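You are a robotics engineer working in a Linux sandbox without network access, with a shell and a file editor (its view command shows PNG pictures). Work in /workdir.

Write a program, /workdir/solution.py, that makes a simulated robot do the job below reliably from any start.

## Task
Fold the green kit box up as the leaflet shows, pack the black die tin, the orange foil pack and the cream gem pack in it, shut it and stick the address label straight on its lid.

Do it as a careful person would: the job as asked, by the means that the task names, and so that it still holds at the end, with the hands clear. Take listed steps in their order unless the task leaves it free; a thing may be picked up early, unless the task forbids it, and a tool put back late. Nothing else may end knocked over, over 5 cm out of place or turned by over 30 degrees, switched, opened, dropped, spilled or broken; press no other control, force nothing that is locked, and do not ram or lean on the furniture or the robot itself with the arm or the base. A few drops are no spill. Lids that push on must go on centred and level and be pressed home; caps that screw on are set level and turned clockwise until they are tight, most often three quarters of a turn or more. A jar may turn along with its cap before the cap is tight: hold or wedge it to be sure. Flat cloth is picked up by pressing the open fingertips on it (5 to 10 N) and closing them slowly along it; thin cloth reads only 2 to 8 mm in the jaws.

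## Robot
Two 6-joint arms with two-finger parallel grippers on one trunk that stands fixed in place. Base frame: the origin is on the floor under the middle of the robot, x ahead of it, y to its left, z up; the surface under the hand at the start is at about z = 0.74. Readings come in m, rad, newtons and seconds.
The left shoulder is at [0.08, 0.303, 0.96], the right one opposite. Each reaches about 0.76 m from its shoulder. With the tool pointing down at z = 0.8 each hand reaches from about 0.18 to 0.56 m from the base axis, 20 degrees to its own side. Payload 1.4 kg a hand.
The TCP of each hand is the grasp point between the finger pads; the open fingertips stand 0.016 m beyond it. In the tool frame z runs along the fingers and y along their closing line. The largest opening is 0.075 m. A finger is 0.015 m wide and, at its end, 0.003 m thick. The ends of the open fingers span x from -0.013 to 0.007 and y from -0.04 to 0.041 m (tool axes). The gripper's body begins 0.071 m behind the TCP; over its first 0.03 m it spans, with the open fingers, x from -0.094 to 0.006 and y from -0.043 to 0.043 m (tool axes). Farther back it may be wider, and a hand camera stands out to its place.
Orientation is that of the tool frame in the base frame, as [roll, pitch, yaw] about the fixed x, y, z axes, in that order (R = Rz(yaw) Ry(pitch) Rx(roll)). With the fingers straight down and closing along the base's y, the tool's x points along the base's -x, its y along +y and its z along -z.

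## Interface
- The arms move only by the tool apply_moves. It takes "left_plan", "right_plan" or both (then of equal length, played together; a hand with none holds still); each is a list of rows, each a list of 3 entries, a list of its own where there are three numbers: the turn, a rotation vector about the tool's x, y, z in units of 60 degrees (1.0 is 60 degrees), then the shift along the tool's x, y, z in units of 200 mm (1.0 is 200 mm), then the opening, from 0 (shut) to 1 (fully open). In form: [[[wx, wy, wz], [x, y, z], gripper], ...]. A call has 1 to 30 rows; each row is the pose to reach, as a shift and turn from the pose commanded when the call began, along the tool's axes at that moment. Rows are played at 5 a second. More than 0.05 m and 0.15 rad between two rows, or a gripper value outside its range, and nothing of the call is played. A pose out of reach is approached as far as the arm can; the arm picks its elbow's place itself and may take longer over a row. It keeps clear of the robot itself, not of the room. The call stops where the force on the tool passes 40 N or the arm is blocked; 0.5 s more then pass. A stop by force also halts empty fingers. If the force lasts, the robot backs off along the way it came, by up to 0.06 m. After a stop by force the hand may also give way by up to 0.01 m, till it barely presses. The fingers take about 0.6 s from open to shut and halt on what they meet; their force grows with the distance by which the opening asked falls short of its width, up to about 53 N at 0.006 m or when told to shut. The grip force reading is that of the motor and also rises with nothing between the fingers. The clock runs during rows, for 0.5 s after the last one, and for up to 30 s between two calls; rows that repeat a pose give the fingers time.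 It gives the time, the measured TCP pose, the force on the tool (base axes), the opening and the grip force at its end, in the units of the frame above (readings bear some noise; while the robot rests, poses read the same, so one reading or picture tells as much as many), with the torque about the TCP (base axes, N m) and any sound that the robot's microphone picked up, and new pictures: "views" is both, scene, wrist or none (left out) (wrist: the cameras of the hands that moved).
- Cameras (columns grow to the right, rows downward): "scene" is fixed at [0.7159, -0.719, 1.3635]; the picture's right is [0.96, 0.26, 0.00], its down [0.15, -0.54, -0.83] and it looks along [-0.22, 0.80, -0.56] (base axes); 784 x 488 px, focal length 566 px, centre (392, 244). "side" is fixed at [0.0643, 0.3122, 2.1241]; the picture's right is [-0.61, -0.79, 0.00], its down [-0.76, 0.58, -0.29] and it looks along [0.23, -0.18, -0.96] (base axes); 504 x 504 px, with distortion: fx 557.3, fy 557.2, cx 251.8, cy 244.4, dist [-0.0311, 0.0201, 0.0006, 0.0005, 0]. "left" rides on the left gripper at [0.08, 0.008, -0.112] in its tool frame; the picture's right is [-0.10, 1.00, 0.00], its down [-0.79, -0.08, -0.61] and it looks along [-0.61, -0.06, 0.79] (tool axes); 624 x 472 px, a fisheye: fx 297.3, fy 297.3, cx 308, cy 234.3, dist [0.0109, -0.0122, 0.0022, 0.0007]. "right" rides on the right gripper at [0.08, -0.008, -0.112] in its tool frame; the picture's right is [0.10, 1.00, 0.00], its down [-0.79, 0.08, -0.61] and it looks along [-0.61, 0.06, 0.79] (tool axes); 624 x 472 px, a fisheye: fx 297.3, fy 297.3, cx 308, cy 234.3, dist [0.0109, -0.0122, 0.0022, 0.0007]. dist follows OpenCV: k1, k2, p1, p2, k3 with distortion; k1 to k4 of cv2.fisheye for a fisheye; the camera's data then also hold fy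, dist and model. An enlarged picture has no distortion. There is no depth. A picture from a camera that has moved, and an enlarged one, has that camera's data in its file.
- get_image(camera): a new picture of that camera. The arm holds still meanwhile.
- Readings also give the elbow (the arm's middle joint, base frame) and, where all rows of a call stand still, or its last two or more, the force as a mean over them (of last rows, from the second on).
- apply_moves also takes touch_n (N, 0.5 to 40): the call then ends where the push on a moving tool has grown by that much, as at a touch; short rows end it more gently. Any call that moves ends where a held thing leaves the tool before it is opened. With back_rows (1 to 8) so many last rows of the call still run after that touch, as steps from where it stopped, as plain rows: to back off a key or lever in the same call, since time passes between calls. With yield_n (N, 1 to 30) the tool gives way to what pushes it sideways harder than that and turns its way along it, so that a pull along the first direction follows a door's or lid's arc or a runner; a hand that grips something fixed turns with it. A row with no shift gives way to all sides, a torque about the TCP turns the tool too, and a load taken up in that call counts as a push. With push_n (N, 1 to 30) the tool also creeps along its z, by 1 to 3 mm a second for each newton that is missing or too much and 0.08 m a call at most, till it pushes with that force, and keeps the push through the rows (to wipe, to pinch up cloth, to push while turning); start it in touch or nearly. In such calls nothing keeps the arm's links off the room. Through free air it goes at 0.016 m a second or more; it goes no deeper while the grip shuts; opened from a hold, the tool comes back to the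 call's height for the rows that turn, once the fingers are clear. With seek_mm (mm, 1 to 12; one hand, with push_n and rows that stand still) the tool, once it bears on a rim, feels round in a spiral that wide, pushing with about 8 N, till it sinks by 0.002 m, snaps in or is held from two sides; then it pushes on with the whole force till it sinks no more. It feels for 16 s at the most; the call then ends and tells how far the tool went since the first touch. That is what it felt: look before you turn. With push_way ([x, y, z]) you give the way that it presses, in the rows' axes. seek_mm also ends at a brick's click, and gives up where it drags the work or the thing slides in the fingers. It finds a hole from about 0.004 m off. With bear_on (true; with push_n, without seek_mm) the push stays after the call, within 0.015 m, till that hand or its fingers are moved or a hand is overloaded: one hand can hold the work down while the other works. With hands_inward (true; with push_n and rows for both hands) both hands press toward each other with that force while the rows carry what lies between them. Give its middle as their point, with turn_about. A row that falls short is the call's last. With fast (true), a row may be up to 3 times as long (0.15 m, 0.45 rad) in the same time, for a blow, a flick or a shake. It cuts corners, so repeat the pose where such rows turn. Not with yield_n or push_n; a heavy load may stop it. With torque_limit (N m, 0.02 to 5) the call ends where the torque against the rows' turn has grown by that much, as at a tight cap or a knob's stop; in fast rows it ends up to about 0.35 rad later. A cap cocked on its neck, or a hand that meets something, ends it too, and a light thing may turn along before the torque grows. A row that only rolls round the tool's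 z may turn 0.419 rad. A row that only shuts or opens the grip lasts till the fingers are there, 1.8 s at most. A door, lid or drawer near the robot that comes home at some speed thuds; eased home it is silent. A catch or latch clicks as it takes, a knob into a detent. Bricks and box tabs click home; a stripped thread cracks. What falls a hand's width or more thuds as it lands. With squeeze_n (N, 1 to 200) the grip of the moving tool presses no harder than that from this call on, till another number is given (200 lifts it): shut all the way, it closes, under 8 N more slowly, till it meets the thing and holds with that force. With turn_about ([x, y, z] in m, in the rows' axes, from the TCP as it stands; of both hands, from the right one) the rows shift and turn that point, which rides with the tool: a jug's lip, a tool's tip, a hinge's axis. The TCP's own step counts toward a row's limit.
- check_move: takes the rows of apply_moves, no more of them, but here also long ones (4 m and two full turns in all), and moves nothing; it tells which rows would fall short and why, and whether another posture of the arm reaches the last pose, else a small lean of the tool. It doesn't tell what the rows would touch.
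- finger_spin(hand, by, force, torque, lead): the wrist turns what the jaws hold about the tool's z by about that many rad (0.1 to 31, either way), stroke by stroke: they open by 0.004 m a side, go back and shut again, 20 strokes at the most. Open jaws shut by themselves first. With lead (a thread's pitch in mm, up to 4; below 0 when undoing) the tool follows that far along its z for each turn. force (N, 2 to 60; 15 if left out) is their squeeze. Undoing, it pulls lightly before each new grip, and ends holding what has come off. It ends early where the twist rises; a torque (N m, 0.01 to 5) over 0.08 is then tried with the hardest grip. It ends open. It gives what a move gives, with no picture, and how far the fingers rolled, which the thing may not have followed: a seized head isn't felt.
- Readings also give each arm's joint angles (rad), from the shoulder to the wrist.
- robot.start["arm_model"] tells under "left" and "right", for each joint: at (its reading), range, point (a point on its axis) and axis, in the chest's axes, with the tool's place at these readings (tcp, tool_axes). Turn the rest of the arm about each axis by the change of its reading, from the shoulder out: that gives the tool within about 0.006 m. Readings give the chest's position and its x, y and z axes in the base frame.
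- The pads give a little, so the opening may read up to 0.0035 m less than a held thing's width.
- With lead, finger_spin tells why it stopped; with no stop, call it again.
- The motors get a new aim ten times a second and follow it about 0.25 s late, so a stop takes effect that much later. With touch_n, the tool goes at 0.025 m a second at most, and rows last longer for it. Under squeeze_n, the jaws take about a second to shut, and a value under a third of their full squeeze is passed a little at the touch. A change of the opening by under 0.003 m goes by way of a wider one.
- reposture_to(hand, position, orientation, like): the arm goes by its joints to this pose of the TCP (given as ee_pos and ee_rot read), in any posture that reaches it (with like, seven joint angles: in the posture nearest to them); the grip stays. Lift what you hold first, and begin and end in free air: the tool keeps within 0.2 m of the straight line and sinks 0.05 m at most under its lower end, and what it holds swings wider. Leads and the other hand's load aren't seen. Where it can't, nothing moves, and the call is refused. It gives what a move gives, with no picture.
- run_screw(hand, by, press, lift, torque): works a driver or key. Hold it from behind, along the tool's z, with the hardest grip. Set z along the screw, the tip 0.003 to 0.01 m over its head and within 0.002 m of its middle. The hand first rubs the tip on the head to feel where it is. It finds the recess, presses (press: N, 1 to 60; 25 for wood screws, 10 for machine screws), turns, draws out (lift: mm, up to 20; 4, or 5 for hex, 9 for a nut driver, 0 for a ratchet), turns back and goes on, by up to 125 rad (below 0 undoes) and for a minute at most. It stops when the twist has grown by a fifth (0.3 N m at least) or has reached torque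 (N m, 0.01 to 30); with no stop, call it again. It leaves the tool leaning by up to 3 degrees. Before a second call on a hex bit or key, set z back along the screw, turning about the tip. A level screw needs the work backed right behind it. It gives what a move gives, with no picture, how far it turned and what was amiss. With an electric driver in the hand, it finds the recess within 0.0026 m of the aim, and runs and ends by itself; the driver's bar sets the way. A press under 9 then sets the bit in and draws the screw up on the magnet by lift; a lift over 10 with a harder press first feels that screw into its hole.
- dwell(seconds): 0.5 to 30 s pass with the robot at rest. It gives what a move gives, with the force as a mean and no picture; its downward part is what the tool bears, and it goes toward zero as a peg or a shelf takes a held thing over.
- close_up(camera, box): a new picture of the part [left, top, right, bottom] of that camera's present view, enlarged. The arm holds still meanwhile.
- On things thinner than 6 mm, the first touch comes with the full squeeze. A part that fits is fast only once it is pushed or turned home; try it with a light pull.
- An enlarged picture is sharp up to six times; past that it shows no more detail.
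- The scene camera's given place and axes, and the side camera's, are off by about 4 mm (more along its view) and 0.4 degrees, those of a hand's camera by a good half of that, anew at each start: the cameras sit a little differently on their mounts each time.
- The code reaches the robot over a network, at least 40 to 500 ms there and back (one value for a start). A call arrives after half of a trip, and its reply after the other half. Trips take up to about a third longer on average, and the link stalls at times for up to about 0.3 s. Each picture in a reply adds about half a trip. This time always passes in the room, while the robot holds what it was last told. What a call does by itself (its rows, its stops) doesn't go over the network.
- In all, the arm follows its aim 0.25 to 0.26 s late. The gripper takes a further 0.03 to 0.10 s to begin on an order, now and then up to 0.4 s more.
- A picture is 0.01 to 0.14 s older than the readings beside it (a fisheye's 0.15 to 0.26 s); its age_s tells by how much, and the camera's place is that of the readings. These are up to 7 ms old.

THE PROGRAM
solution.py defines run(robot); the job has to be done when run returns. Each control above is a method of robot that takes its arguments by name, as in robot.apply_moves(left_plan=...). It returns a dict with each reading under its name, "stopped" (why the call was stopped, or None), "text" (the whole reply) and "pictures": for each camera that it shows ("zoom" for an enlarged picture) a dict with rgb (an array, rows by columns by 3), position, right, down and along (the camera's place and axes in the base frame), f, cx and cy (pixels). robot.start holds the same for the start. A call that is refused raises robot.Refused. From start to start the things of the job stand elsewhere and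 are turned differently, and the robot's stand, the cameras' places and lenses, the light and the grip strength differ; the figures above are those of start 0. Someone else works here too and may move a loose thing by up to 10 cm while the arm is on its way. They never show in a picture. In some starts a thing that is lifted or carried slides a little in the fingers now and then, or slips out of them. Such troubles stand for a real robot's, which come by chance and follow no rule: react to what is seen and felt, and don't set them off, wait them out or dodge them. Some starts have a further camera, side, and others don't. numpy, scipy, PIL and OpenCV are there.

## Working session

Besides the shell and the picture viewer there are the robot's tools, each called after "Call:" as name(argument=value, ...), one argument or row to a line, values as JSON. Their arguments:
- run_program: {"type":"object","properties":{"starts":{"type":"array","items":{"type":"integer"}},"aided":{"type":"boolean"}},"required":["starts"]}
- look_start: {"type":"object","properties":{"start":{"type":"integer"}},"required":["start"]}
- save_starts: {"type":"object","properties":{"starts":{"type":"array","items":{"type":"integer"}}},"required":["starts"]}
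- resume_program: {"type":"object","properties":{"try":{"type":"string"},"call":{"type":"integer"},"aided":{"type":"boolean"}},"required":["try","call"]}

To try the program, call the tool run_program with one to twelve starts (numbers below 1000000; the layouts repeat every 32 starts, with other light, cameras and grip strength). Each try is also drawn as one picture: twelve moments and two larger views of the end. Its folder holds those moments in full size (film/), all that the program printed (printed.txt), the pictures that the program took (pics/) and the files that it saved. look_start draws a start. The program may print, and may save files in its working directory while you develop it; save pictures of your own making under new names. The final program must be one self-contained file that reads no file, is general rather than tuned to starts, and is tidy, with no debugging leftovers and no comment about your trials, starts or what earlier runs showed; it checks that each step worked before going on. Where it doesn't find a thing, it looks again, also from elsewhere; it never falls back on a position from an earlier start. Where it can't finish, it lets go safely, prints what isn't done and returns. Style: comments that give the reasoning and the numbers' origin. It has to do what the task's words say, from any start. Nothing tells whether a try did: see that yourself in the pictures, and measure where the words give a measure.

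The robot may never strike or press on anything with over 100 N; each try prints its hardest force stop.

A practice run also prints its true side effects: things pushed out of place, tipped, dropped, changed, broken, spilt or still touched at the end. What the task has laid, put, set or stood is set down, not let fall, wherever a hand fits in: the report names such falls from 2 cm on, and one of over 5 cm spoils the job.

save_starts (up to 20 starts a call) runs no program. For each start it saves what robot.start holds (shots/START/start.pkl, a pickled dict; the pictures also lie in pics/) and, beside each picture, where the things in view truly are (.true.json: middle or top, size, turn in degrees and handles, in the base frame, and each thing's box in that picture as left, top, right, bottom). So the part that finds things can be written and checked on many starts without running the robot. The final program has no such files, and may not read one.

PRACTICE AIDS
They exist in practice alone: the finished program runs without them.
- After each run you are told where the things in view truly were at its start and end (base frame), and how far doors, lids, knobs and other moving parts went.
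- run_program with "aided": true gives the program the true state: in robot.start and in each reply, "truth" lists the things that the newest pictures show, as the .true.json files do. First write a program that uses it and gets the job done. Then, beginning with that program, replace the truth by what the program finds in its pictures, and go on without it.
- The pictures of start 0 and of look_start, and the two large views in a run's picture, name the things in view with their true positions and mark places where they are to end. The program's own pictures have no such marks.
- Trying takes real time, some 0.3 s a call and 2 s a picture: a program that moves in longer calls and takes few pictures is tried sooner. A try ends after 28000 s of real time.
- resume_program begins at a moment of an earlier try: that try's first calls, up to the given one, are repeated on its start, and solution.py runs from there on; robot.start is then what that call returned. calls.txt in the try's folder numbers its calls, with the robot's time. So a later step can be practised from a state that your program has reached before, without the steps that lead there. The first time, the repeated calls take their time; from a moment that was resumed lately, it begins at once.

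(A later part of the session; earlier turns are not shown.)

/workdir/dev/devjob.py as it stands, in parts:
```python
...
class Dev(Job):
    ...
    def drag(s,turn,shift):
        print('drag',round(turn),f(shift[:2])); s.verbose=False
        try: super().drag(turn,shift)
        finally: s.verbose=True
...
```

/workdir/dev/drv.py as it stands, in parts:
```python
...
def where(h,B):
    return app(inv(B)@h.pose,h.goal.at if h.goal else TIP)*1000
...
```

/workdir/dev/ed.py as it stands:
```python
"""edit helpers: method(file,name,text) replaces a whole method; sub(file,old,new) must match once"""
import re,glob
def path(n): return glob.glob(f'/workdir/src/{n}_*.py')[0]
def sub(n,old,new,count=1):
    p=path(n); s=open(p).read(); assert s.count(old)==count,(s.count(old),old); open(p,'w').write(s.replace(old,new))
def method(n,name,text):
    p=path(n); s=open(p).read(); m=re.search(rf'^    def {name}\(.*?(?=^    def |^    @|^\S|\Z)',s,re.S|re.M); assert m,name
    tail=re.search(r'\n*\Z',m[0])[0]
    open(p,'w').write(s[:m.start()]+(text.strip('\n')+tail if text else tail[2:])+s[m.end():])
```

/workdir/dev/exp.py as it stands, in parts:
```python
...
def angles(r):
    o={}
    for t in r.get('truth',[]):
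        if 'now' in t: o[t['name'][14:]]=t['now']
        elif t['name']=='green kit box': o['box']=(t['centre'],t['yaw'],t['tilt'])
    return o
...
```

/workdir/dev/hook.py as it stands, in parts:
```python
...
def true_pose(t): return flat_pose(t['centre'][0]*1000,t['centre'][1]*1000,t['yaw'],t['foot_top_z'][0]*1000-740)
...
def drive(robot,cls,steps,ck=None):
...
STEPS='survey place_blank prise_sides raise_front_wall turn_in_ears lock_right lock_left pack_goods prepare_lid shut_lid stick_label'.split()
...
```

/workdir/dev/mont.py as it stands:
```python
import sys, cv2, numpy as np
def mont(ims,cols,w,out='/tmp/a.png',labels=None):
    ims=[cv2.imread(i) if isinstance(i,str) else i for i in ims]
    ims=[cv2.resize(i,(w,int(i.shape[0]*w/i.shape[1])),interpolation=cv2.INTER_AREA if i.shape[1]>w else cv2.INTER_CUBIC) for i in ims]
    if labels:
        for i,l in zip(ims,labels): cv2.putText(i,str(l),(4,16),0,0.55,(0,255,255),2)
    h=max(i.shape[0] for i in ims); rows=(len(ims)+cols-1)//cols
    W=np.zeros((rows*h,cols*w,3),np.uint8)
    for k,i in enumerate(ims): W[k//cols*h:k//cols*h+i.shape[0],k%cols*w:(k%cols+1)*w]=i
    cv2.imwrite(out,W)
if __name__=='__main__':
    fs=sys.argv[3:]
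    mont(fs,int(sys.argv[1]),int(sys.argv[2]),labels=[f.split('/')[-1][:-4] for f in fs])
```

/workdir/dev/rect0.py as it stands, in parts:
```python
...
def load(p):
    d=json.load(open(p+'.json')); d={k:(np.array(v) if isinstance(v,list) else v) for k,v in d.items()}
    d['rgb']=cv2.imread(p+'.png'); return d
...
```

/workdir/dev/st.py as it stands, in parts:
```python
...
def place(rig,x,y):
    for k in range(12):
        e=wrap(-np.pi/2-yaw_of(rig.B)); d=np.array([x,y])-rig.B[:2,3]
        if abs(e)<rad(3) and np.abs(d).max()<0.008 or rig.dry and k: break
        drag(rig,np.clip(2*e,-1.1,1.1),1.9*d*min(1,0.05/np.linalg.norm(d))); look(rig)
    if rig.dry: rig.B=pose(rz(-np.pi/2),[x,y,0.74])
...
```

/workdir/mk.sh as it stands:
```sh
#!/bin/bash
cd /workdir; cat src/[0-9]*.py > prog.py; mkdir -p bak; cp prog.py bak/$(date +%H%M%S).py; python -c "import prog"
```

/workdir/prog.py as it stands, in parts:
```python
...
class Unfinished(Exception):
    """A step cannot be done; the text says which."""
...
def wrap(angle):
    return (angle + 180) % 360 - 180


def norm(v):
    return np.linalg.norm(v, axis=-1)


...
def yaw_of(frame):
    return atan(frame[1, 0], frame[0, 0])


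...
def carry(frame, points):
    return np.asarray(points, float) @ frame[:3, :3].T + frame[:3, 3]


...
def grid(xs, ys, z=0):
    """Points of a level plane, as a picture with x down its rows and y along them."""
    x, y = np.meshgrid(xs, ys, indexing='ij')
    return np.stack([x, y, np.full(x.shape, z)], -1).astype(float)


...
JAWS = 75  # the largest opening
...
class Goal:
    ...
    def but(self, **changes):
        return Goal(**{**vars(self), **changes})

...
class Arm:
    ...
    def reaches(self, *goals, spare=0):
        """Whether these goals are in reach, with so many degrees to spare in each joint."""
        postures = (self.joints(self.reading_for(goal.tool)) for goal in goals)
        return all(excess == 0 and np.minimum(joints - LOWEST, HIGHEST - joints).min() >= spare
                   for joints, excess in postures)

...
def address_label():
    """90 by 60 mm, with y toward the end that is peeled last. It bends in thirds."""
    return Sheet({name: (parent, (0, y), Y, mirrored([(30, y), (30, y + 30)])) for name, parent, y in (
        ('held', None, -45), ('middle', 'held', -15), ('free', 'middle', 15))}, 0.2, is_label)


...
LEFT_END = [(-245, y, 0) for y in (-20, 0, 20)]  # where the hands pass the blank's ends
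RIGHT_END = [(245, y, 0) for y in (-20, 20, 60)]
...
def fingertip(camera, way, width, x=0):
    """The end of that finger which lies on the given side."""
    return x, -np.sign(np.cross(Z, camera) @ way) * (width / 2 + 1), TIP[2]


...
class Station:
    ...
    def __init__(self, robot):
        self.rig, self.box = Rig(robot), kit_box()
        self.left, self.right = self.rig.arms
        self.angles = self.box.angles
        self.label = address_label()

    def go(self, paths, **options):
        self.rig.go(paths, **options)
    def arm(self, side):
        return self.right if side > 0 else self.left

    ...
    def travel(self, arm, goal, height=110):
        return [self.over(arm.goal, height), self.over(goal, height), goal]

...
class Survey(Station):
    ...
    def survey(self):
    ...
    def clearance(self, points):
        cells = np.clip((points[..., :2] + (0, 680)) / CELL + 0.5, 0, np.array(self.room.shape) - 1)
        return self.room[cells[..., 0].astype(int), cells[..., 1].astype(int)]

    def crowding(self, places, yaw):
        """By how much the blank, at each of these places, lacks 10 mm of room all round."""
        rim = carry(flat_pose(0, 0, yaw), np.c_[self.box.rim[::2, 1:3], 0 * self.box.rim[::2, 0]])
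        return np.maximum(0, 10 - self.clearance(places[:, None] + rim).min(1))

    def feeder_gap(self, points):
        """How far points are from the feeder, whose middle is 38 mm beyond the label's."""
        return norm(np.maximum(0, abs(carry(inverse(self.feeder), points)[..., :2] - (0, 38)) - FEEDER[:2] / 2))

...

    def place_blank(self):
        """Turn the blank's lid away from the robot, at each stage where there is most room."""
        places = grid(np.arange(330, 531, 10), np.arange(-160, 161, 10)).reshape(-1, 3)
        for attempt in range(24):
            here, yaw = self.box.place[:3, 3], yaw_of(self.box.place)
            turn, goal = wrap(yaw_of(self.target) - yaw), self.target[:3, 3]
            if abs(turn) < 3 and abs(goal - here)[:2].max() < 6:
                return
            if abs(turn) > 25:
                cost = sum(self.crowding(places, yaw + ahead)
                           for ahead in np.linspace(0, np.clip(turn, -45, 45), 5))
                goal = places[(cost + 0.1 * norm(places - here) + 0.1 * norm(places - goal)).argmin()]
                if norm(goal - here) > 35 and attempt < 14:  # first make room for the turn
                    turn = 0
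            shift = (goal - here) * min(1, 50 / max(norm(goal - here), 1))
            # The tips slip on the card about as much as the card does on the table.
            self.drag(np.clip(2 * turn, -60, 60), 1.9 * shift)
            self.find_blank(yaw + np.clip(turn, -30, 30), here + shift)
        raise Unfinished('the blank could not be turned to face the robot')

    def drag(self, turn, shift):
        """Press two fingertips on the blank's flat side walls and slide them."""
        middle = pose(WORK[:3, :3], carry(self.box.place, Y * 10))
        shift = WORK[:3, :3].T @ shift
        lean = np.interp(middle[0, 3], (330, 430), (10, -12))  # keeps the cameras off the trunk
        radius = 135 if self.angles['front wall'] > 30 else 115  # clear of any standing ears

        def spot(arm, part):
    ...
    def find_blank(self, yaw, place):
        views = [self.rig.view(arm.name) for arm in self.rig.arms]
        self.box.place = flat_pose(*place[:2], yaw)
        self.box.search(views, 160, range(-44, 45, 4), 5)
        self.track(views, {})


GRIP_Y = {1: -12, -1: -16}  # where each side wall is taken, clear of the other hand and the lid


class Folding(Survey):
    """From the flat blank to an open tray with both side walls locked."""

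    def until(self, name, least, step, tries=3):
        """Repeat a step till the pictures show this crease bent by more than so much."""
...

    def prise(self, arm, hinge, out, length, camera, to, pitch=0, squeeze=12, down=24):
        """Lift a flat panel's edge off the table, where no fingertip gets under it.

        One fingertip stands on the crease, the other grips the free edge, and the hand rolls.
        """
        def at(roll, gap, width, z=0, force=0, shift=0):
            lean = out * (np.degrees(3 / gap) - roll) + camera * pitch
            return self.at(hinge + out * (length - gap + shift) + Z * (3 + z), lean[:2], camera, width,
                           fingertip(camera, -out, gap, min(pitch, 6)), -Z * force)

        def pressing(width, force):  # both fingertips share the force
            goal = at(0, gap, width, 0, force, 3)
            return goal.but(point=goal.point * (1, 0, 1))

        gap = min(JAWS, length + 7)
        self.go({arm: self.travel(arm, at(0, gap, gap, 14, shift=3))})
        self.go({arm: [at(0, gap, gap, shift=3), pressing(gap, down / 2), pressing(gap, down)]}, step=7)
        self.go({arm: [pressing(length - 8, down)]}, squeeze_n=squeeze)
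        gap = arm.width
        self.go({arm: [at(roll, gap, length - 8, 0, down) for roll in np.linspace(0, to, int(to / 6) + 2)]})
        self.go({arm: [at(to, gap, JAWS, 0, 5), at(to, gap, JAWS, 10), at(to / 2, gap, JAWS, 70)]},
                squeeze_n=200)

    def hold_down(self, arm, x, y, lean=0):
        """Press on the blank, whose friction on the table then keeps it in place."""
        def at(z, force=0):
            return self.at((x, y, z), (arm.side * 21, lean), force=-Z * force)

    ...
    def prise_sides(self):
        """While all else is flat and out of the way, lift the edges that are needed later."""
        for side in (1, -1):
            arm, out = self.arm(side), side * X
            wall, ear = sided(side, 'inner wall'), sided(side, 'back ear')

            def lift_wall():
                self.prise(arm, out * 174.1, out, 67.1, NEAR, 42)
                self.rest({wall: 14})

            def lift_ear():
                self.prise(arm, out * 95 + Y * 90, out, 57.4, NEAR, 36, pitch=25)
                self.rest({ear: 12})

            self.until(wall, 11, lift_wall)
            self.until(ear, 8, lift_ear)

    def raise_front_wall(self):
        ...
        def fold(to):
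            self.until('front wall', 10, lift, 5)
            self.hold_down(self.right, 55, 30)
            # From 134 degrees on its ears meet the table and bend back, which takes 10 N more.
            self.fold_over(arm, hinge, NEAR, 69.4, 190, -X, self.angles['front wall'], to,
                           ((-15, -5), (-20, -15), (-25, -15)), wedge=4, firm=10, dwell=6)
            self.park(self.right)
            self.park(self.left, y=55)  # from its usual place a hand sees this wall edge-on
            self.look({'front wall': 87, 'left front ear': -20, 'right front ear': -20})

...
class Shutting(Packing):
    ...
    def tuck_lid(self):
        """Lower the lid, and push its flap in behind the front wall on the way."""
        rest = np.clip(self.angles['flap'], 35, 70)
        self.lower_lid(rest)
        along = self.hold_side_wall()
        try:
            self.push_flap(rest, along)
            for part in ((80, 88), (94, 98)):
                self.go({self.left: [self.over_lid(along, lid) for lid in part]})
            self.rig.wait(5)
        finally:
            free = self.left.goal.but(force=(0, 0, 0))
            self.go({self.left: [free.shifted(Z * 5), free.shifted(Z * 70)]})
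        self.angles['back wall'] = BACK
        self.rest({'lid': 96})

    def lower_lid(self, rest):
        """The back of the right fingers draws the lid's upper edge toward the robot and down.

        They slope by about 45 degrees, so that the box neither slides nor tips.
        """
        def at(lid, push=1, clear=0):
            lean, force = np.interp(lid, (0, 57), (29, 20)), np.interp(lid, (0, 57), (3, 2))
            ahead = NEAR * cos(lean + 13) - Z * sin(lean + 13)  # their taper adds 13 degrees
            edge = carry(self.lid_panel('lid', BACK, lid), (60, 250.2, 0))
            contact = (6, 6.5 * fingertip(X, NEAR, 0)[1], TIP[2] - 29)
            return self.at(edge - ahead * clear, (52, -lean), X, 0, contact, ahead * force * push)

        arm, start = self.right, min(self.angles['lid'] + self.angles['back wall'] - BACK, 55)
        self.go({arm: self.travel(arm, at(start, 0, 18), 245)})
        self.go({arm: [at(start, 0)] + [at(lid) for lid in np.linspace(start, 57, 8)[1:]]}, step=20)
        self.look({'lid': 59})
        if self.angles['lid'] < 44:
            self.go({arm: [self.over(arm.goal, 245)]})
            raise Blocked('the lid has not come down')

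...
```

```bash
cd /workdir; head -c 1500 runs/100_start16/calls.txt; echo; ls runs/100_start16 | head -20; cat dev/hook.py; python dev/mont.py 2 700 $(ls runs/100_start73/pics/*.png | tail -2)
```

```text
1 2.5 s apply_moves
2 3.3 s reposture_to
3 4.0 s reposture_to
4 5.1 s dwell
5 5.2 s get_image
6 5.3 s get_image
7 5.4 s get_image
8 7.3 s apply_moves
9 8.3 s dwell
10 8.4 s get_image
11 8.5 s get_image
12 10.6 s apply_moves
13 11.6 s dwell
14 11.7 s get_image
15 11.8 s get_image
16 14.3 s apply_moves
17 15.4 s dwell
18 15.4 s get_image
19 15.6 s get_image
20 17.4 s apply_moves
21 18.5 s dwell
22 18.6 s get_image
23 18.7 s get_image
24 21.3 s apply_moves
25 22.4 s dwell
26 22.5 s get_image
27 22.6 s get_image
28 22.7 s get_image
29 25.6 s apply_moves
30 26.6 s dwell
31 26.7 s get_image
32 26.8 s get_image
33 28.6 s apply_moves
34 29.7 s dwell
35 29.8 s get_image
36 29.9 s get_image
37 31.9 s apply_moves
38 33.0 s dwell
39 33.1 s get_image
40 33.2 s get_image
41 37.1 s apply_moves
42 38.2 s dwell
43 38.2 s get_image
44 38.4 s get_image
45 40.6 s apply_moves
46 41.7 s dwell
47 41.7 s get_image
48 41.9 s get_image
49 42.0 s get_image
50 51.7 s apply_moves
51 52.9 s apply_moves
52 56.3 s apply_moves
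53 58.5 s apply_moves
54 59.6 s dwell
55 59.6 s get_image
56 59.8 s get_image
57 62.4 s apply_moves
58 63.7 s apply_moves
59 67.1 s apply_moves
60 69.3 s apply_moves
61 70.3 s dwell
62 70.4 s get_image
63 70.5 s get_image
64 73.1 s apply_moves
65 74.3 s apply_moves
66 76.5 s apply_moves
67 78.5 s apply_moves
68 79.6 s dwell
69 79.7 s get_image
70 79.8 s get_image
71 82.4 s apply_moves
72 83.6 s apply_moves
73 87.0 s apply_moves
74 89.2 s apply_moves
75 90.3 s dwell
76 90.3 s get_image

calls.txt
failed.pkl
film
film.png
log.txt
pics
place_blank.pkl
printed.txt
rec.pkl
solution.py
survey.pkl
"""dev harness: logs, records views with truth, checkpoints"""
import sys,pickle,time,copy,traceback,os
sys.path[:0]=['/workdir','/workdir/dev']
import numpy as np, prog
from prog import *
np.set_printoptions(precision=1,suppress=True,linewidth=200)
class Count:
    def __init__(s,robot,n=0): s.robot=robot; s.n=n; s.start=robot.start; s.Refused=robot.Refused; s.truth={}; s.clock=0; s.pics=0
    def __getattr__(s,k):
        if k.startswith('__'): raise AttributeError(k)
        f=getattr(s.robot,k)
        def g(**a):
            s.n+=1
            try: r=f(**a)
            except s.Refused as e: print('  REFUSED',k,str(e)[:200]); raise
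            s.clock=r.get('clock',s.clock)
            if k in('get_image','close_up'):
                s.pics+=1
                for t in r.get('truth',[]): s.truth[t['name']]=dict(t,n=s.n)
            extra=[l[:170] for l in r['text'].split('\n') if l and not l.startswith(('left_','right_','chest','clock','truth')) and 'joints allow' not in l and 'stops so far' not in l]
            if extra and k!='get_image': print('  !',s.n,extra)
            return r
        return g
GAINS={}
def record(job,tag,**k):
    def strip(v):
        if isinstance(v,list): return [strip(x) for x in v]
        if isinstance(v,View):
            w=copy.copy(v); w.__dict__={a:b for a,b in v.__dict__.items() if a not in('image','images','arm','lens')}; w.lens={a:b for a,b in v.lens.items() if a!='rgb'}
            w.png=cv2.imencode('.png',v.lens['rgb'])[1]; w.armname=v.arm.name if v.arm else None; return w
        return copy.deepcopy(v)
    rig=job.rig
    with open('rec.pkl','ab') as f: pickle.dump(dict(tag=tag,n=rig.robot.n,truth=copy.deepcopy(rig.robot.truth),place=job.box.place.copy(),angles=dict(job.angles),arms=copy.deepcopy(rig.arms),scene_error=rig.scene_error,**{a:strip(b) for a,b in k.items()}),f)
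def records(d):
    with open(d+'/rec.pkl','rb') as f:
        while True:
            try: r=pickle.load(f)
            except EOFError: return
            def fix(v):
                if isinstance(v,list): [fix(x) for x in v]
                if isinstance(v,View):
                    v.lens['rgb']=cv2.imdecode(v.png,1); v.arm={a.name:a for a in r['arms']}.get(v.armname); v.gains=getattr(v,'gains',None) if hasattr(v,'gains') else GAINS.setdefault((d,v.armname),v.cast()); v.prepare()
            for v in r.values(): fix(v)
            yield r
def true_box(truth,fresh=0):
    A={k[14:].replace('lid wing','wing').replace('tuck flap','flap'):t['now'] for k,t in truth.items() if 'now' in t and t['n']>=fresh}
    t=truth.get('green kit box'); B=flat_pose(t['centre'][0]*1000,t['centre'][1]*1000,t['yaw']) if t and t['n']>=fresh else None
    for w,sg in(('front',-1),('back',1)):
        for k in('left','right'):
            e=truth.get(f'green kit box {k} {w} ear')
            if e and e['n']>=fresh and w+' wall' not in A and B is not None and 'axis' in e:
                a=B[:3,:3].T@e['axis']; A[w+' wall']=(atan(a[2],sg*a[1])+20)%180-20
    return B,A
def true_pose(t): return flat_pose(t['centre'][0]*1000,t['centre'][1]*1000,t['yaw'],t['foot_top_z'][0]*1000-740)
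def short(n): return n.replace('right ','R').replace('left ','L').replace(' wall','').replace(' ','')
def save(job,name):
    r=job.rig.robot; job=copy.copy(job); job.__class__=Job; job.rig.robot=None
    with open(name+'.pkl','wb') as f: pickle.dump((job,r.n,r.truth),f)
    job.rig.robot=r; print('==',name,'call',r.n,'t',round(r.clock))
def drive(robot,cls,steps,ck=None):
    sys.stdout=open('log.txt','w',buffering=1)
    if ck:
        job,n,truth=pickle.load(open(ck,'rb')); job.__class__=cls; job.rig.robot=Count(robot,n); job.rig.robot.truth=truth; upgrade(job)
    else: job=cls(Count(robot))
    try:
        for s in steps: getattr(job,s)(); save(job,s)
    except Exception as e: print('FAILED',repr(e),[f'{f.name}:{f.lineno}' for f in traceback.extract_tb(e.__traceback__)][1:]); save(job,'failed')
    return job
def checkpoint_at(run,n,base=None):
    """job state just after the look that ended at call n"""
    import glob
    out=f'/workdir/ck/{os.path.basename(run)}_{n}.pkl'
    if not os.path.exists(out):
        job,_,_=pickle.load(open(base or [p for p in glob.glob(run+'/*.pkl') if 'rec' not in p][0],'rb'))
        r=next(r for r in records(run) if r['n']==n and r['tag']=='track')
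        job.rig.arms=job.rig.left,job.rig.right=job.left,job.right=r['arms']; job.box.place=r['place']; job.angles.update(r['angles'])
        Job.track(job,r['views'],r['moved']); pickle.dump((job,n,r['truth']),open(out,'wb'))
    return out
STEPS='survey place_blank prise_sides raise_front_wall turn_in_ears lock_right lock_left pack_goods prepare_lid shut_lid stick_label'.split()
def after(step): return STEPS[STEPS.index(step)+1:]

def upgrade(job):
    r=job.rig; r.carriers={'left':r.left,'right':r.right,'scene':None}
    if not hasattr(r,'gains'): r.gains=dict.fromkeys(r.carriers,np.ones(3))
    new=kit_box(); new.place=job.box.place; new.angles=job.angles; job.box=new
    new=address_label(); new.place=job.label.place; job.label=new
    if not hasattr(job,'wall'): job.wall=590
```

View /tmp/a.png

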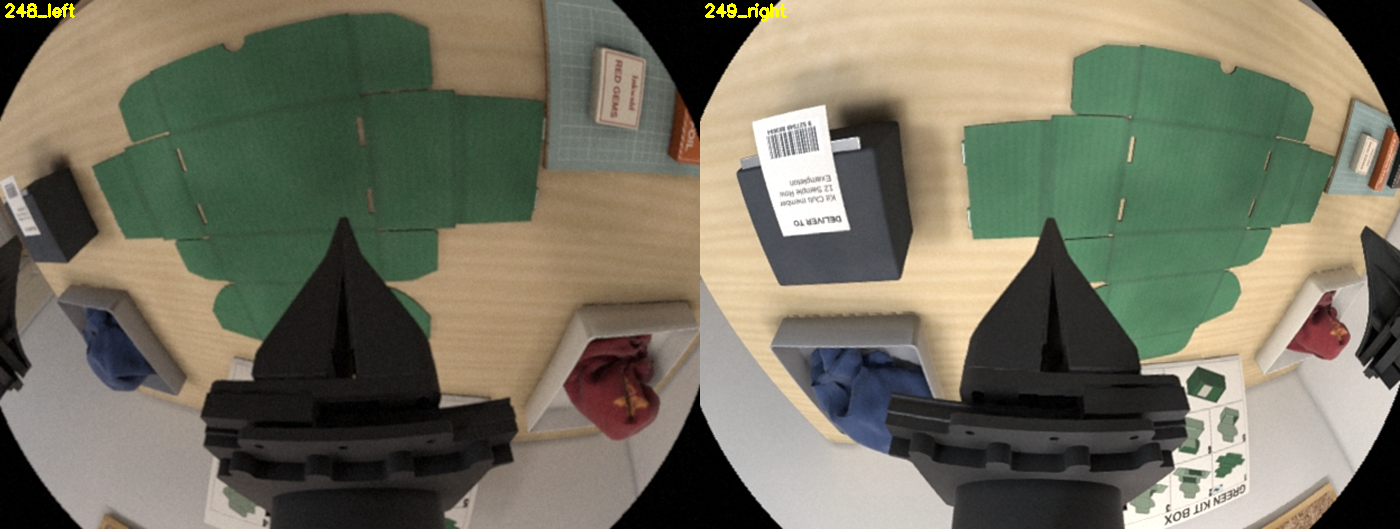

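```bash
cd /workdir; cat > /tmp/m.py <<'E'
import sys; sys.path[:0]=['/workdir','/workdir/dev']
from hook import *
ims=[]
for d in sys.argv[1:]:
    job,_,truth=pickle.load(open(f'runs/{d}/survey.pkl','rb'))
    T=job.target
    print(d,T[:2,3],yaw_of(T),'room',job.clearance(carry(T,LEFT_END)),'gap',job.feeder_gap(carry(T,RIGHT_END)),'crowd',job.crowding(T[None,:3,3],yaw_of(T)))
    im=cv2.cvtColor(np.where(job.room>0,255,90).astype(np.uint8),cv2.COLOR_GRAY2BGR); im=cv2.resize(im,None,fx=2,fy=2,interpolation=0)
    rim=carry(T,np.c_[job.box.rim[:,1:3],0*job.box.rim[:,0]])
    for p in rim: cv2.circle(im,(int((p[1]+680)/2),int(p[0]/2)),1,(0,160,0),-1)
    for k,t in truth.items():
        if 'board' in k or 'mat' in k or 'feeder' in k:
            print(k,t.get('centre'),t.get('size'),t.get('yaw'))
            s=np.array(t['size'])*500; P=carry(true_pose(t),[(a*s[0],b*s[1],0) for a,b in((1,1),(1,-1),(-1,-1),(-1,1))])
            cv2.polylines(im,[np.c_[(P[:,1]+680)/2,P[:,0]/2].astype(np.int32)],True,(0,0,255))
    ims.append(im)
cv2.imwrite('/tmp/a.png',np.vstack(ims))
E
python /tmp/m.py 100_start73 098_start41; sed -n 1,110p src/3_see.py
```

```text
100_start73 [415.  55.] -90.0 room [14.8 29.5 48.6] gap [54. 54. 54.] crowd [2.4]
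label feeder [0.412, -0.312, 0.777] [0.12, 0.118, 0.075] -90.0
# ---------------------------------------------------------------------------- seeing

WOOD = np.array([200, 170, 130])  # all pictures are balanced so that the table has this colour


def tints(colours):
    """Green over red and green over blue, as logarithms: light and shade cancel in them."""
    red, green, blue = np.moveaxis(np.log(colours + 6), -1, 0)
    return green - red, green - blue


def is_card(colours):
    # The card has both tints over 0.3, the teal board under 0.15, the table one below 0.
    return np.minimum(*tints(colours)) > 0.18


def is_wood(colours):
    over_red, over_blue = tints(colours)
    return (over_red > -0.3) & (over_red < -0.05) & (over_blue > 0.16) & (over_blue < 0.45)


def is_label(colours):
    over_red, over_blue = tints(colours)
    return (abs(over_red) < 0.13) & (abs(over_blue) < 0.14) & (colours[..., 2] > 110)


def is_ground(colours):
    """What the goods may lie on: card, the table or the teal board."""
    return is_card(colours) | (colours[..., 1] > 65) & (is_wood(colours) | (tints(colours)[0] > -0.03))


def is_dull(colours):
    """Card, board and deep shade: all but the table, whose tint the cream pack has in some lights."""
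    return (tints(colours)[0] > -0.03) | (colours[..., 0] < 45)


def is_lining(colours):
    """The inside of the box, down to its darkest corner."""
    return is_card(colours) | (tints(colours)[0] > 0.1)


def is_tin(colours):
    # Its black may glare as bright as the table, so it is told mostly by its size.
    return (tints(colours)[0] > -0.4) | (colours[..., 0] < 90)


def is_foil(colours):
    return (tints(colours)[0] < -0.12) & (colours[..., 0] > 45) & ~is_wood(colours)


def is_gem(colours):
    return (tints(colours)[0] > -0.35) & (colours[..., 1] > 95)


class View:
    """A picture, with its camera's true pose as far as that is known."""

    def __init__(self, picture, rig, arm, gains):
        self.lens, self.arm, self.gains = picture, arm, gains
        self.prepare()
        self.given = camera_pose(picture)
        if arm:
            self.posture = arm.posture(arm.reading)
            self.camera = self.placed(arm.errors)
        else:
            self.camera = self.given @ rig.scene_error
        self.doubt = np.repeat([0.15, 0.7], 3)  # what is left after the arms are measured
        self.balls = [np.concatenate(part) for part in zip(*(a.balls() for a in rig.arms))]

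    def prepare(self):
        """Balance the colours on the table's wood, which fills much of any picture."""
        image = np.ascontiguousarray(self.lens['rgb'] * self.gains, np.float32)
        sample = image[::4, ::4].reshape(-1, 3)
        wood = sample[is_wood(sample) & (sample[:, 1] > 50)]
        if len(wood) > len(sample) / 20:
            image = image * np.float32(WOOD / np.median(wood, 0))
        # Opening wipes out the thin bright lines of print and cut edges and leaves steps alone.
        self.image = cv2.morphologyEx(image, cv2.MORPH_OPEN, np.ones((3, 3), np.uint8))

    def cast(self):
        """The gains that undo the camera's colour cast: on the table, the reddest third is bare wood."""
        ground = grid(np.arange(340, 640, 6), np.arange(-560, 560, 6))
        column, row = self.pixels(ground[self.sees(ground)])
        colours = self.lens['rgb'][row.astype(int), column.astype(int)]
        gains = WOOD / np.median(colours[colours[:, 0] >= np.percentile(colours[:, 0], 67)], 0)
        return gains / gains[1]

    def placed(self, errors):
        return self.arm.bent(self.posture, errors) @ self.arm.mount @ twist(errors[MOUNT])

    @property
    def eye(self):
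        return self.camera[:3, 3]

    def pixels(self, points):
        x, y, z = np.moveaxis(carry(inverse(self.camera), points), -1, 0)
        if self.lens.get('model') == 'fisheye':
            radius = np.maximum(np.hypot(x, y), 1e-6)
            angle = np.arctan2(radius, z)
            scale = angle * np.polyval(np.r_[self.lens['dist'][::-1], 1], angle ** 2) / radius
        else:
            scale = 1 / np.maximum(z, 1e-3)
            if self.lens.get('dist') is not None:
                k1, k2, _, _, k3 = self.lens['dist']  # the skew terms come to under a pixel
                scale = scale * np.polyval([k3, k2, k1, 1], np.minimum((x * x + y * y) * scale ** 2, 2))
        return (x * scale * self.lens['f'] + self.lens['cx'],
                y * scale * self.lens.get('fy', self.lens['f']) + self.lens['cy'])

    def colours(self, points):
        """The colours at a two-dimensional array of points."""Traceback (most recent call last):
  File "/tmp/m.py", line 7, in <module>
    print(d,T[:2,3],yaw_of(T),'room',job.clearance(carry(T,LEFT_END)),'gap',job.feeder_gap(carry(T,RIGHT_END)),'crowd',job.crowding(T[None,:3,3],yaw_of(T)))
            ~^^^^^^
IndexError: too many indices for array: array is 1-dimensional, but 2 were indexed
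```

View /tmp/a.png

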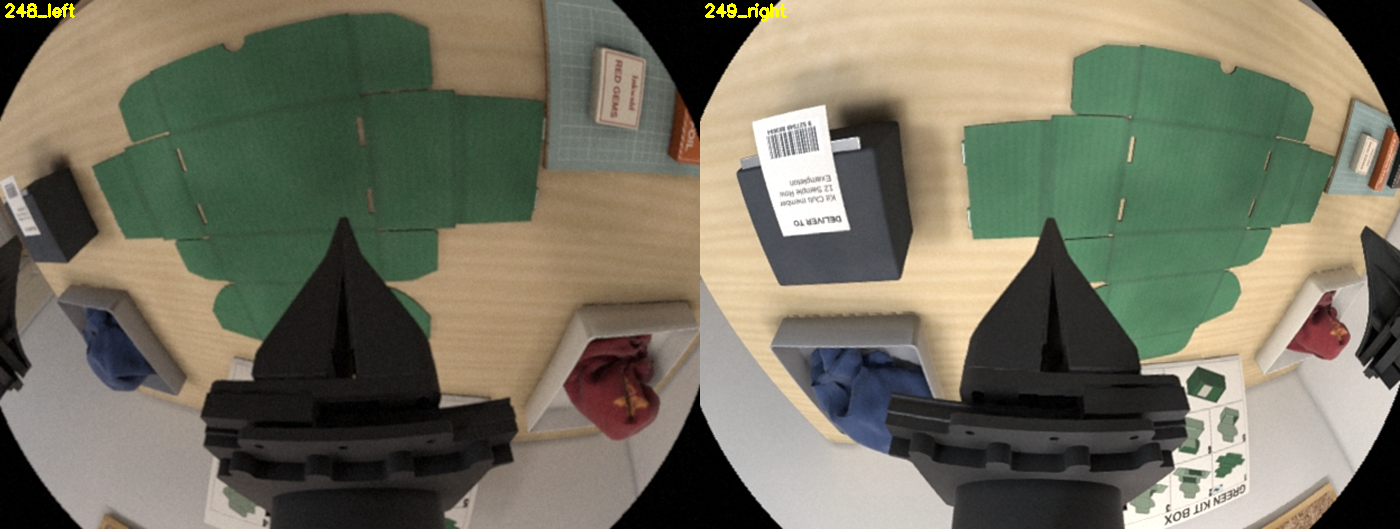

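```bash
cd /workdir; python /tmp/m.py 100_start73 100_start16; python - <<'E'
import json,glob
print(glob.glob('/workdir/shots/*')[:40])
E
```

```text
100_start73 [415.  55.] -90.0 room [14.8 29.5 48.6] gap [54. 54. 54.] crowd [2.4]
label feeder [0.412, -0.312, 0.777] [0.12, 0.118, 0.075] -90.0
100_start16 [395. 120.] -90.0 room [93.1 82.2 71.2] gap [ 68.9  91.4 117.1] crowd [0.]
label feeder [0.371, -0.263, 0.777] [0.12, 0.118, 0.075] -125.0
['/workdir/shots/3', '/workdir/shots/8', '/workdir/shots/5', '/workdir/shots/17', '/workdir/shots/9', '/workdir/shots/2', '/workdir/shots/11', '/workdir/shots/13', '/workdir/shots/6', '/workdir/shots/14', '/workdir/shots/19', '/workdir/shots/7', '/workdir/shots/0', '/workdir/shots/10', '/workdir/shots/18', '/workdir/shots/15', '/workdir/shots/12', '/workdir/shots/16', '/workdir/shots/4', '/workdir/shots/1']
```

View /tmp/a.png

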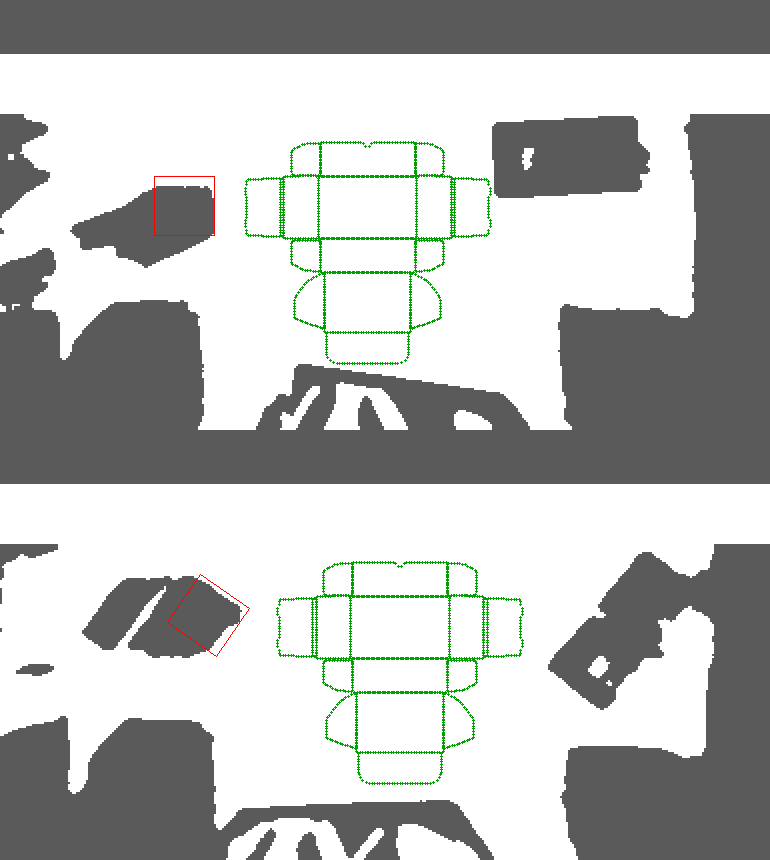

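```bash
cd /workdir; python - <<'E'
import sys; sys.path[:0]=['dev']
from ed import *
method(4,'place_blank','''
    def place_blank(self):
        """Turn the blank's lid away from the robot, at each stage where there is most room."""
        places = grid(np.arange(330, 531, 10), np.arange(-160, 161, 10)).reshape(-1, 3)
        close_goes = 0
        for attempt in range(24):
            here, yaw = self.box.place[:3, 3], yaw_of(self.box.place)
            turn, goal = wrap(yaw_of(self.target) - yaw), self.target[:3, 3]
            # It is to lie within 3 degrees and 6 mm. A short drag may not move it, so close goes
            # get longer each time; where it still does not move, up to three times that will do.
            off = max(abs(turn) / 3, abs(goal - here)[:2].max() / 6)
            if off < np.interp(close_goes, (2, 6), (1, 3)):
                return
            if abs(turn) > 25:
                cost = sum(self.crowding(places, yaw + ahead)
                           for ahead in np.linspace(0, np.clip(turn, -45, 45), 5))
                goal = places[(cost + 0.1 * norm(places - here) + 0.1 * norm(places - goal)).argmin()]
                if norm(goal - here) > 35 and attempt < 14:  # first make room for the turn
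                    turn = 0
            shift = (goal - here) * min(1, 50 / max(norm(goal - here), 1))
            # The tips slip on the card about as much as the card does on the table.
            gain = 2 + (min(close_goes, 3) if off < 2 else 0)
            self.drag(np.clip(gain * turn, -60, 60), 0.95 * gain * shift)
            self.find_blank(yaw + np.clip(turn, -30, 30), here + shift)
            close_goes += off < 3
        raise Unfinished('the blank could not be turned to face the robot')
''')
method(5,'prise','''
    def prise(self, arm, hinge, out, length, camera, to, pitch=0, squeeze=12, down=24):
        """Lift a flat panel's edge off the table, where no fingertip gets under it.

        One fingertip stands on the crease, the other grips the free edge, and the hand rolls.
        """
        def at(roll, gap, width, z=0, force=0, shift=0):
            lean = out * (np.degrees(3 / gap) + dip - roll) + camera * pitch
            return self.at(hinge + out * (length - gap + shift) + Z * (3 + z), lean[:2], camera, width,
                           fingertip(camera, -out, gap, min(pitch, 6)), -Z * force)

        def pressing(width, force):  # both fingertips share the force
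            goal = at(0, gap, width, 0, force, shift)
            return goal.but(point=goal.point * (1, 0, 1))

        gap, (dip, shift) = min(JAWS, length + 7), PRISINGS[self.slips % len(PRISINGS)]
        while pitch < 20 and not arm.reaches(at(to, length, 0)):
            pitch += 4
        self.go({arm: self.travel(arm, at(0, gap, gap, 14, shift=shift))})
        self.go({arm: [at(0, gap, gap, shift=shift), pressing(gap, down / 2), pressing(gap, down)]}, step=7)
        self.go({arm: [pressing(length - 8, down)]}, squeeze_n=squeeze)
        gap = arm.width
        self.go({arm: [at(roll, gap, length - 8, 0, down) for roll in np.linspace(0, to, int(to / 6) + 2)]})
        self.slips = self.slips + 1 if arm.width < length - 6.5 else 0  # the jaws have shut over the edge
        self.go({arm: [at(to, gap, JAWS, 0, 5), at(to, gap, JAWS, 10), at(to / 2, gap, JAWS, 70)]},
                squeeze_n=200)
''')
sub(5,'''clear of the other hand and the lid
''','''clear of the other hand and the lid
# A fingertip overlaps the card's edge by 3 mm at most, so after a slip the hand is set down a
# little differently: the degrees by which its outer finger dips, and the mm by which it stands out.
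PRISINGS = [(0, 3), (1.2, 4.5), (0.6, 3), (2, 3.5), (-0.8, 4.5), (1.2, 1.5)]
''')
sub(5,"self.until(wall, 11, lift_wall)","self.until(wall, 11, lift_wall, 8)")
sub(5,"self.until(ear, 8, lift_ear)","self.until(ear, 8, lift_ear, 8)")
sub(5,"self.until('front wall', 10, lift, 5)","self.until('front wall', 10, lift, 9)")
sub(4,"""        self.label = address_label()
""","""        self.label = address_label()
        self.slips = 0  # of the prising fingers, in a row
""")
sub(7,"self.angles['lid'] < 44","self.angles['lid'] < 36")
sub(7,"self.lower_lid(rest)","self.lower_lid()")
sub(7,"def lower_lid(self, rest)","def lower_lid(self)")
E
./mk.sh; cat > solution.py <<'E'
import sys; sys.path[:0]=['/workdir','/workdir/dev']
from devjob import *
class D(Dev):
    def go(s,paths,**k):
        fr=sys._getframe(1); super().go(paths,_frame=fr,**k)
        if fr.f_code.co_name=='prise' and k.get('step')==7 and fr.f_locals['length']>60:
            a=list(paths)[0]; print('   pitch',fr.f_locals['pitch'],'dip',fr.f_locals['dip'])
            s.rig.robot.close_up(camera=a.name,box=[170,130,450,290])
def run(robot): drive(robot,D,STEPS[:3])
E
```

```text
(no output)
```

Call:
run_program(
  starts=[16,48,80,112,1,33,65,97,6,38,73,105],
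  aided=true,
)

```text
start 16: the program ran to its end; ended at 210 s after 153 calls; force stops 0; side effects: none; picture: runs/101_start16/film.png
truly, at the start (base frame, m): green kit box middle [0.45, 0.116, 0.741], turned 163.0 degrees; black die tin middle [0.313, 0.606, 0.757], turned 56.0 degrees; green kit box inside top [0.448, 0.112, 0.743], turned 163.0 degrees; orange foil pack middle [0.388, 0.548, 0.758], turned 53.0 degrees; cream gem pack middle [0.46, 0.493, 0.757], turned 49.0 degrees; address label middle [0.34, -0.242, 0.815], turned -125.0 degrees; green kit box right lid wing middle [0.287, -0.035, 0.741], turned to 0.0 degrees (shut 90.0, open 0.0); green kit box right back ear middle [0.305, 0.06, 0.741], turned to 0.0 degrees (shut 90.0, open 0.0); green kit box lid middle [0.395, -0.067, 0.741], turned to 0.0 degrees (shut 90.0, open 0.0); green kit box back wall middle [0.422, 0.024, 0.741], turned to -0.0 degrees (shut 90.0, open 0.0); green kit box right front ear middle [0.359, 0.242, 0.741], turned to -0.0 degrees (shut 90.0, open 0.0); green kit box right outer wall middle [0.322, 0.154, 0.741], turned to 0.0 degrees (shut 90.0, open 0.0); green kit box right wall top middle [0.286, 0.165, 0.741], turned to 0.0 degrees (shut 90.0, open 0.0); green kit box tuck flap middle [0.369, -0.153, 0.741], turned to -0.0 degrees (shut 90.0, open 0.0); green kit box right inner wall middle [0.25, 0.175, 0.741], turned to 0.0 degrees (shut 90.0, open 0.0); kit goods board middle [0.388, 0.548, 0.744], turned 53.0 degrees
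truly, at the end (base frame, m): green kit box middle [0.407, 0.14, 0.742], turned -92.0 degrees; black die tin middle [0.313, 0.606, 0.757], turned 56.0 degrees; green kit box inside top [0.411, 0.14, 0.743], turned -92.0 degrees; orange foil pack middle [0.388, 0.548, 0.758], turned 53.0 degrees; cream gem pack middle [0.46, 0.493, 0.757], turned 49.0 degrees; address label middle [0.34, -0.242, 0.815], turned -125.0 degrees; green kit box right inner wall middle [0.401, -0.067, 0.75], turned to 15.2 degrees (shut 90.0, open 0.0); green kit box left inner wall middle [0.413, 0.347, 0.75], turned to 15.0 degrees (shut 90.0, open 0.0); green kit box right wall top middle [0.402, -0.03, 0.742], turned to -1.2 degrees (shut 90.0, open 0.0); green kit box left wall top middle [0.412, 0.311, 0.742], turned to -1.1 degrees (shut 90.0, open 0.0); green kit box right outer wall middle [0.403, 0.007, 0.742], turned to 0.1 degrees (shut 90.0, open 0.0); green kit box left outer wall middle [0.411, 0.273, 0.742], turned to 0.1 degrees (shut 90.0, open 0.0); green kit box left front ear middle [0.316, 0.266, 0.742], turned to 0.5 degrees (shut 90.0, open 0.0); green kit box right front ear middle [0.309, 0.021, 0.742], turned to 0.5 degrees (shut 90.0, open 0.0); green kit box right back ear middle [0.498, 0.015, 0.746], turned to 8.9 degrees (shut 90.0, open 0.0); green kit box left back ear middle [0.505, 0.26, 0.746], turned to 8.8 degrees (shut 90.0, open 0.0)
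truly, parts that move: green kit box right lid wing turns from 90 (shut) to 0 (open) degrees: 0 at the start, 0 to 0.7 on the way, 0.7 at the end; green kit box right back ear turns from 90 (shut) to 0 (open) degrees: 0 at the start, 0 to 34 on the way, 8.9 at the end; green kit box lid turns from 90 (shut) to 0 (open) degrees: 0 at the start, 0 to 0.1 on the way, 0 at the end; green kit box back wall turns from 90 (shut) to 0 (open) degrees: -0 at the start, -0 to 0.1 on the way, -0 at the end; green kit box right front ear turns from 90 (shut) to 0 (open) degrees: -0 at the start, -0 to 0.5 on the way, 0.5 at the end; green kit box right outer wall turns from 90 (shut) to 0 (open) degrees: 0 at the start, -0.1 to 0.2 on the way, 0.1 at the end; green kit box right wall top turns from 90 (shut) to 0 (open) degrees: 0 at the start, -1.3 to 0.9 on the way, -1.2 at the end; green kit box tuck flap turns from 90 (shut) to 0 (open) degrees: -0 at the start, -0 to -0 on the way, 0 at the end

start 48: the program ran to its end; ended at 192 s after 137 calls; force stops 0; side effects: none; picture: runs/101_start48/film.png
truly, at the start (base frame, m): green kit box middle [0.45, 0.116, 0.741], turned 163.0 degrees; black die tin middle [0.313, 0.606, 0.757], turned 56.0 degrees; green kit box inside top [0.448, 0.112, 0.743], turned 163.0 degrees; orange foil pack middle [0.388, 0.548, 0.758], turned 53.0 degrees; cream gem pack middle [0.46, 0.493, 0.757], turned 49.0 degrees; address label middle [0.34, -0.242, 0.815], turned -125.0 degrees; label feeder middle [0.371, -0.263, 0.777], turned -125.0 degrees; green kit box tuck flap middle [0.369, -0.153, 0.741], turned to -0.0 degrees (shut 90.0, open 0.0); green kit box right front ear middle [0.359, 0.242,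 0.741], turned to -0.0 degrees (shut 90.0, open 0.0); kit goods board middle [0.388, 0.548, 0.744], turned 53.0 degrees; green kit box right inner wall middle [0.25, 0.175, 0.741], turned to 0.0 degrees (shut 90.0, open 0.0); green kit box right wall top middle [0.286, 0.165, 0.741], turned to 0.0 degrees (shut 90.0, open 0.0); green kit box lid middle [0.395, -0.067, 0.741], turned to 0.0 degrees (shut 90.0, open 0.0); green kit box right outer wall middle [0.322, 0.154, 0.741], turned to 0.0 degrees (shut 90.0, open 0.0); green kit box left lid wing middle [0.503, -0.099, 0.741], turned to 0.0 degrees (shut 90.0, open 0.0); green kit box right lid wing middle [0.287, -0.035, 0.741], turned to 0.0 degrees (shut 90.0, open 0.0)
truly, at the end (base frame, m): green kit box middle [0.399, 0.119, 0.742], turned -90.0 degrees; black die tin middle [0.313, 0.606, 0.757], turned 56.0 degrees; green kit box inside top [0.403, 0.119, 0.743], turned -90.0 degrees; orange foil pack middle [0.388, 0.548, 0.758], turned 53.0 degrees; cream gem pack middle [0.46, 0.493, 0.757], turned 49.0 degrees; address label middle [0.34, -0.242, 0.815], turned -125.0 degrees; green kit box right inner wall middle [0.4, -0.087, 0.751], turned to 17.6 degrees (shut 90.0, open 0.0); green kit box left inner wall middle [0.397, 0.326, 0.75], turned to 15.4 degrees (shut 90.0, open 0.0); green kit box right wall top middle [0.4, -0.052, 0.742], turned to -1.2 degrees (shut 90.0, open 0.0); green kit box left wall top middle [0.398, 0.29, 0.742], turned to -0.7 degrees (shut 90.0, open 0.0); green kit box left outer wall middle [0.398, 0.252, 0.742], turned to 0.1 degrees (shut 90.0, open 0.0); green kit box right outer wall middle [0.4, -0.014, 0.742], turned to 0.1 degrees (shut 90.0, open 0.0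); green kit box left front ear middle [0.303, 0.241, 0.742], turned to 0.2 degrees (shut 90.0, open 0.0); green kit box right front ear middle [0.305, -0.004, 0.742], turned to 0.1 degrees (shut 90.0, open 0.0); label feeder middle [0.371, -0.263, 0.777], turned -125.0 degrees; green kit box right back ear middle [0.494, -0.002, 0.746], turned to 9.5 degrees (shut 90.0, open 0.0)
truly, parts that move: green kit box tuck flap turns from 90 (shut) to 0 (open) degrees: -0 at the start, -0 to -0 on the way, 0 at the end; green kit box right front ear turns from 90 (shut) to 0 (open) degrees: -0 at the start, -0 to 0.1 on the way, 0.1 at the end; green kit box right inner wall turns from 90 (shut) to 0 (open) degrees: 0 at the start, 0 to 46 on the way, 17.6 at the end; green kit box right wall top turns from 90 (shut) to 0 (open) degrees: 0 at the start, -3.8 to 0.5 on the way, -1.2 at the end; green kit box lid turns from 90 (shut) to 0 (open) degrees: 0 at the start, 0 to 0.1 on the way, 0 at the end; green kit box right outer wall turns from 90 (shut) to 0 (open) degrees: 0 at the start, -0.4 to 0.3 on the way, 0.1 at the end; green kit box left lid wing turns from 90 (shut) to 0 (open) degrees: 0 at the start, 0 to 0.3 on the way, 0.3 at the end; green kit box right lid wing turns from 90 (shut) to 0 (open) degrees: 0 at the start, 0 to 1 on the way, 1 at the end

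start 80: the program ran to its end; ended at 191 s after 141 calls; force stops 0; side effects: none; picture: runs/101_start80/film.png
truly, at the start (base frame, m): green kit box middle [0.45, 0.116, 0.741], turned 163.0 degrees; black die tin middle [0.313, 0.606, 0.757], turned 56.0 degrees; green kit box inside top [0.448, 0.112, 0.743], turned 163.0 degrees; orange foil pack middle [0.388, 0.548, 0.758], turned 53.0 degrees; cream gem pack middle [0.46, 0.493, 0.757], turned 49.0 degrees; address label middle [0.34, -0.242, 0.815], turned -125.0 degrees; label feeder middle [0.371, -0.263, 0.777], turned -125.0 degrees; green kit box tuck flap middle [0.369, -0.153, 0.741], turned to -0.0 degrees (shut 90.0, open 0.0); green kit box right front ear middle [0.359, 0.242, 0.741], turned to -0.0 degrees (shut 90.0, open 0.0); green kit box right inner wall middle [0.25, 0.175, 0.741], turned to 0.0 degrees (shut 90.0, open 0.0); green kit box right wall top middle [0.286, 0.165, 0.741], turned to 0.0 degrees (shut 90.0, open 0.0); green kit box right outer wall middle [0.322, 0.154, 0.741], turned to 0.0 degrees (shut 90.0, open 0.0); green kit box lid middle [0.395, -0.067, 0.741], turned to 0.0 degrees (shut 90.0, open 0.0); kit goods board middle [0.388, 0.548, 0.744], turned 53.0 degrees; green kit box left lid wing middle [0.503, -0.099, 0.741], turned to 0.0 degrees (shut 90.0, open 0.0); green kit box right lid wing middle [0.287, -0.035, 0.741], turned to 0.0 degrees (shut 90.0, open 0.0)
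truly, at the end (base frame, m): green kit box middle [0.399, 0.122, 0.742], turned -90.0 degrees; black die tin middle [0.313, 0.606, 0.757], turned 56.0 degrees; green kit box inside top [0.403, 0.122, 0.743], turned -90.0 degrees; orange foil pack middle [0.388, 0.548, 0.758], turned 53.0 degrees; cream gem pack middle [0.46, 0.493, 0.757], turned 49.0 degrees; address label middle [0.34, -0.242, 0.815], turned -125.0 degrees; green kit box right inner wall middle [0.399, -0.083, 0.754], turned to 21.9 degrees (shut 90.0, open 0.0); green kit box left inner wall middle [0.399, 0.329, 0.75], turned to 15.6 degrees (shut 90.0, open 0.0); green kit box left wall top middle [0.399, 0.293, 0.742], turned to -1.0 degrees (shut 90.0, open 0.0); green kit box right wall top middle [0.399, -0.049, 0.742], turned to -0.7 degrees (shut 90.0, open 0.0); green kit box left outer wall middle [0.399, 0.255, 0.742], turned to 0.1 degrees (shut 90.0, open 0.0); green kit box right outer wall middle [0.399, -0.011, 0.742], turned to 0.1 degrees (shut 90.0, open 0.0); green kit box left front ear middle [0.305, 0.245, 0.742], turned to 0.4 degrees (shut 90.0, open 0.0); green kit box right front ear middle [0.305, 0.0, 0.742], turned to 0.5 degrees (shut 90.0, open 0.0); label feeder middle [0.371, -0.263, 0.777], turned -125.0 degrees; green kit box right back ear middle [0.494, 0.0, 0.746], turned to 9.9 degrees (shut 90.0, open 0.0)
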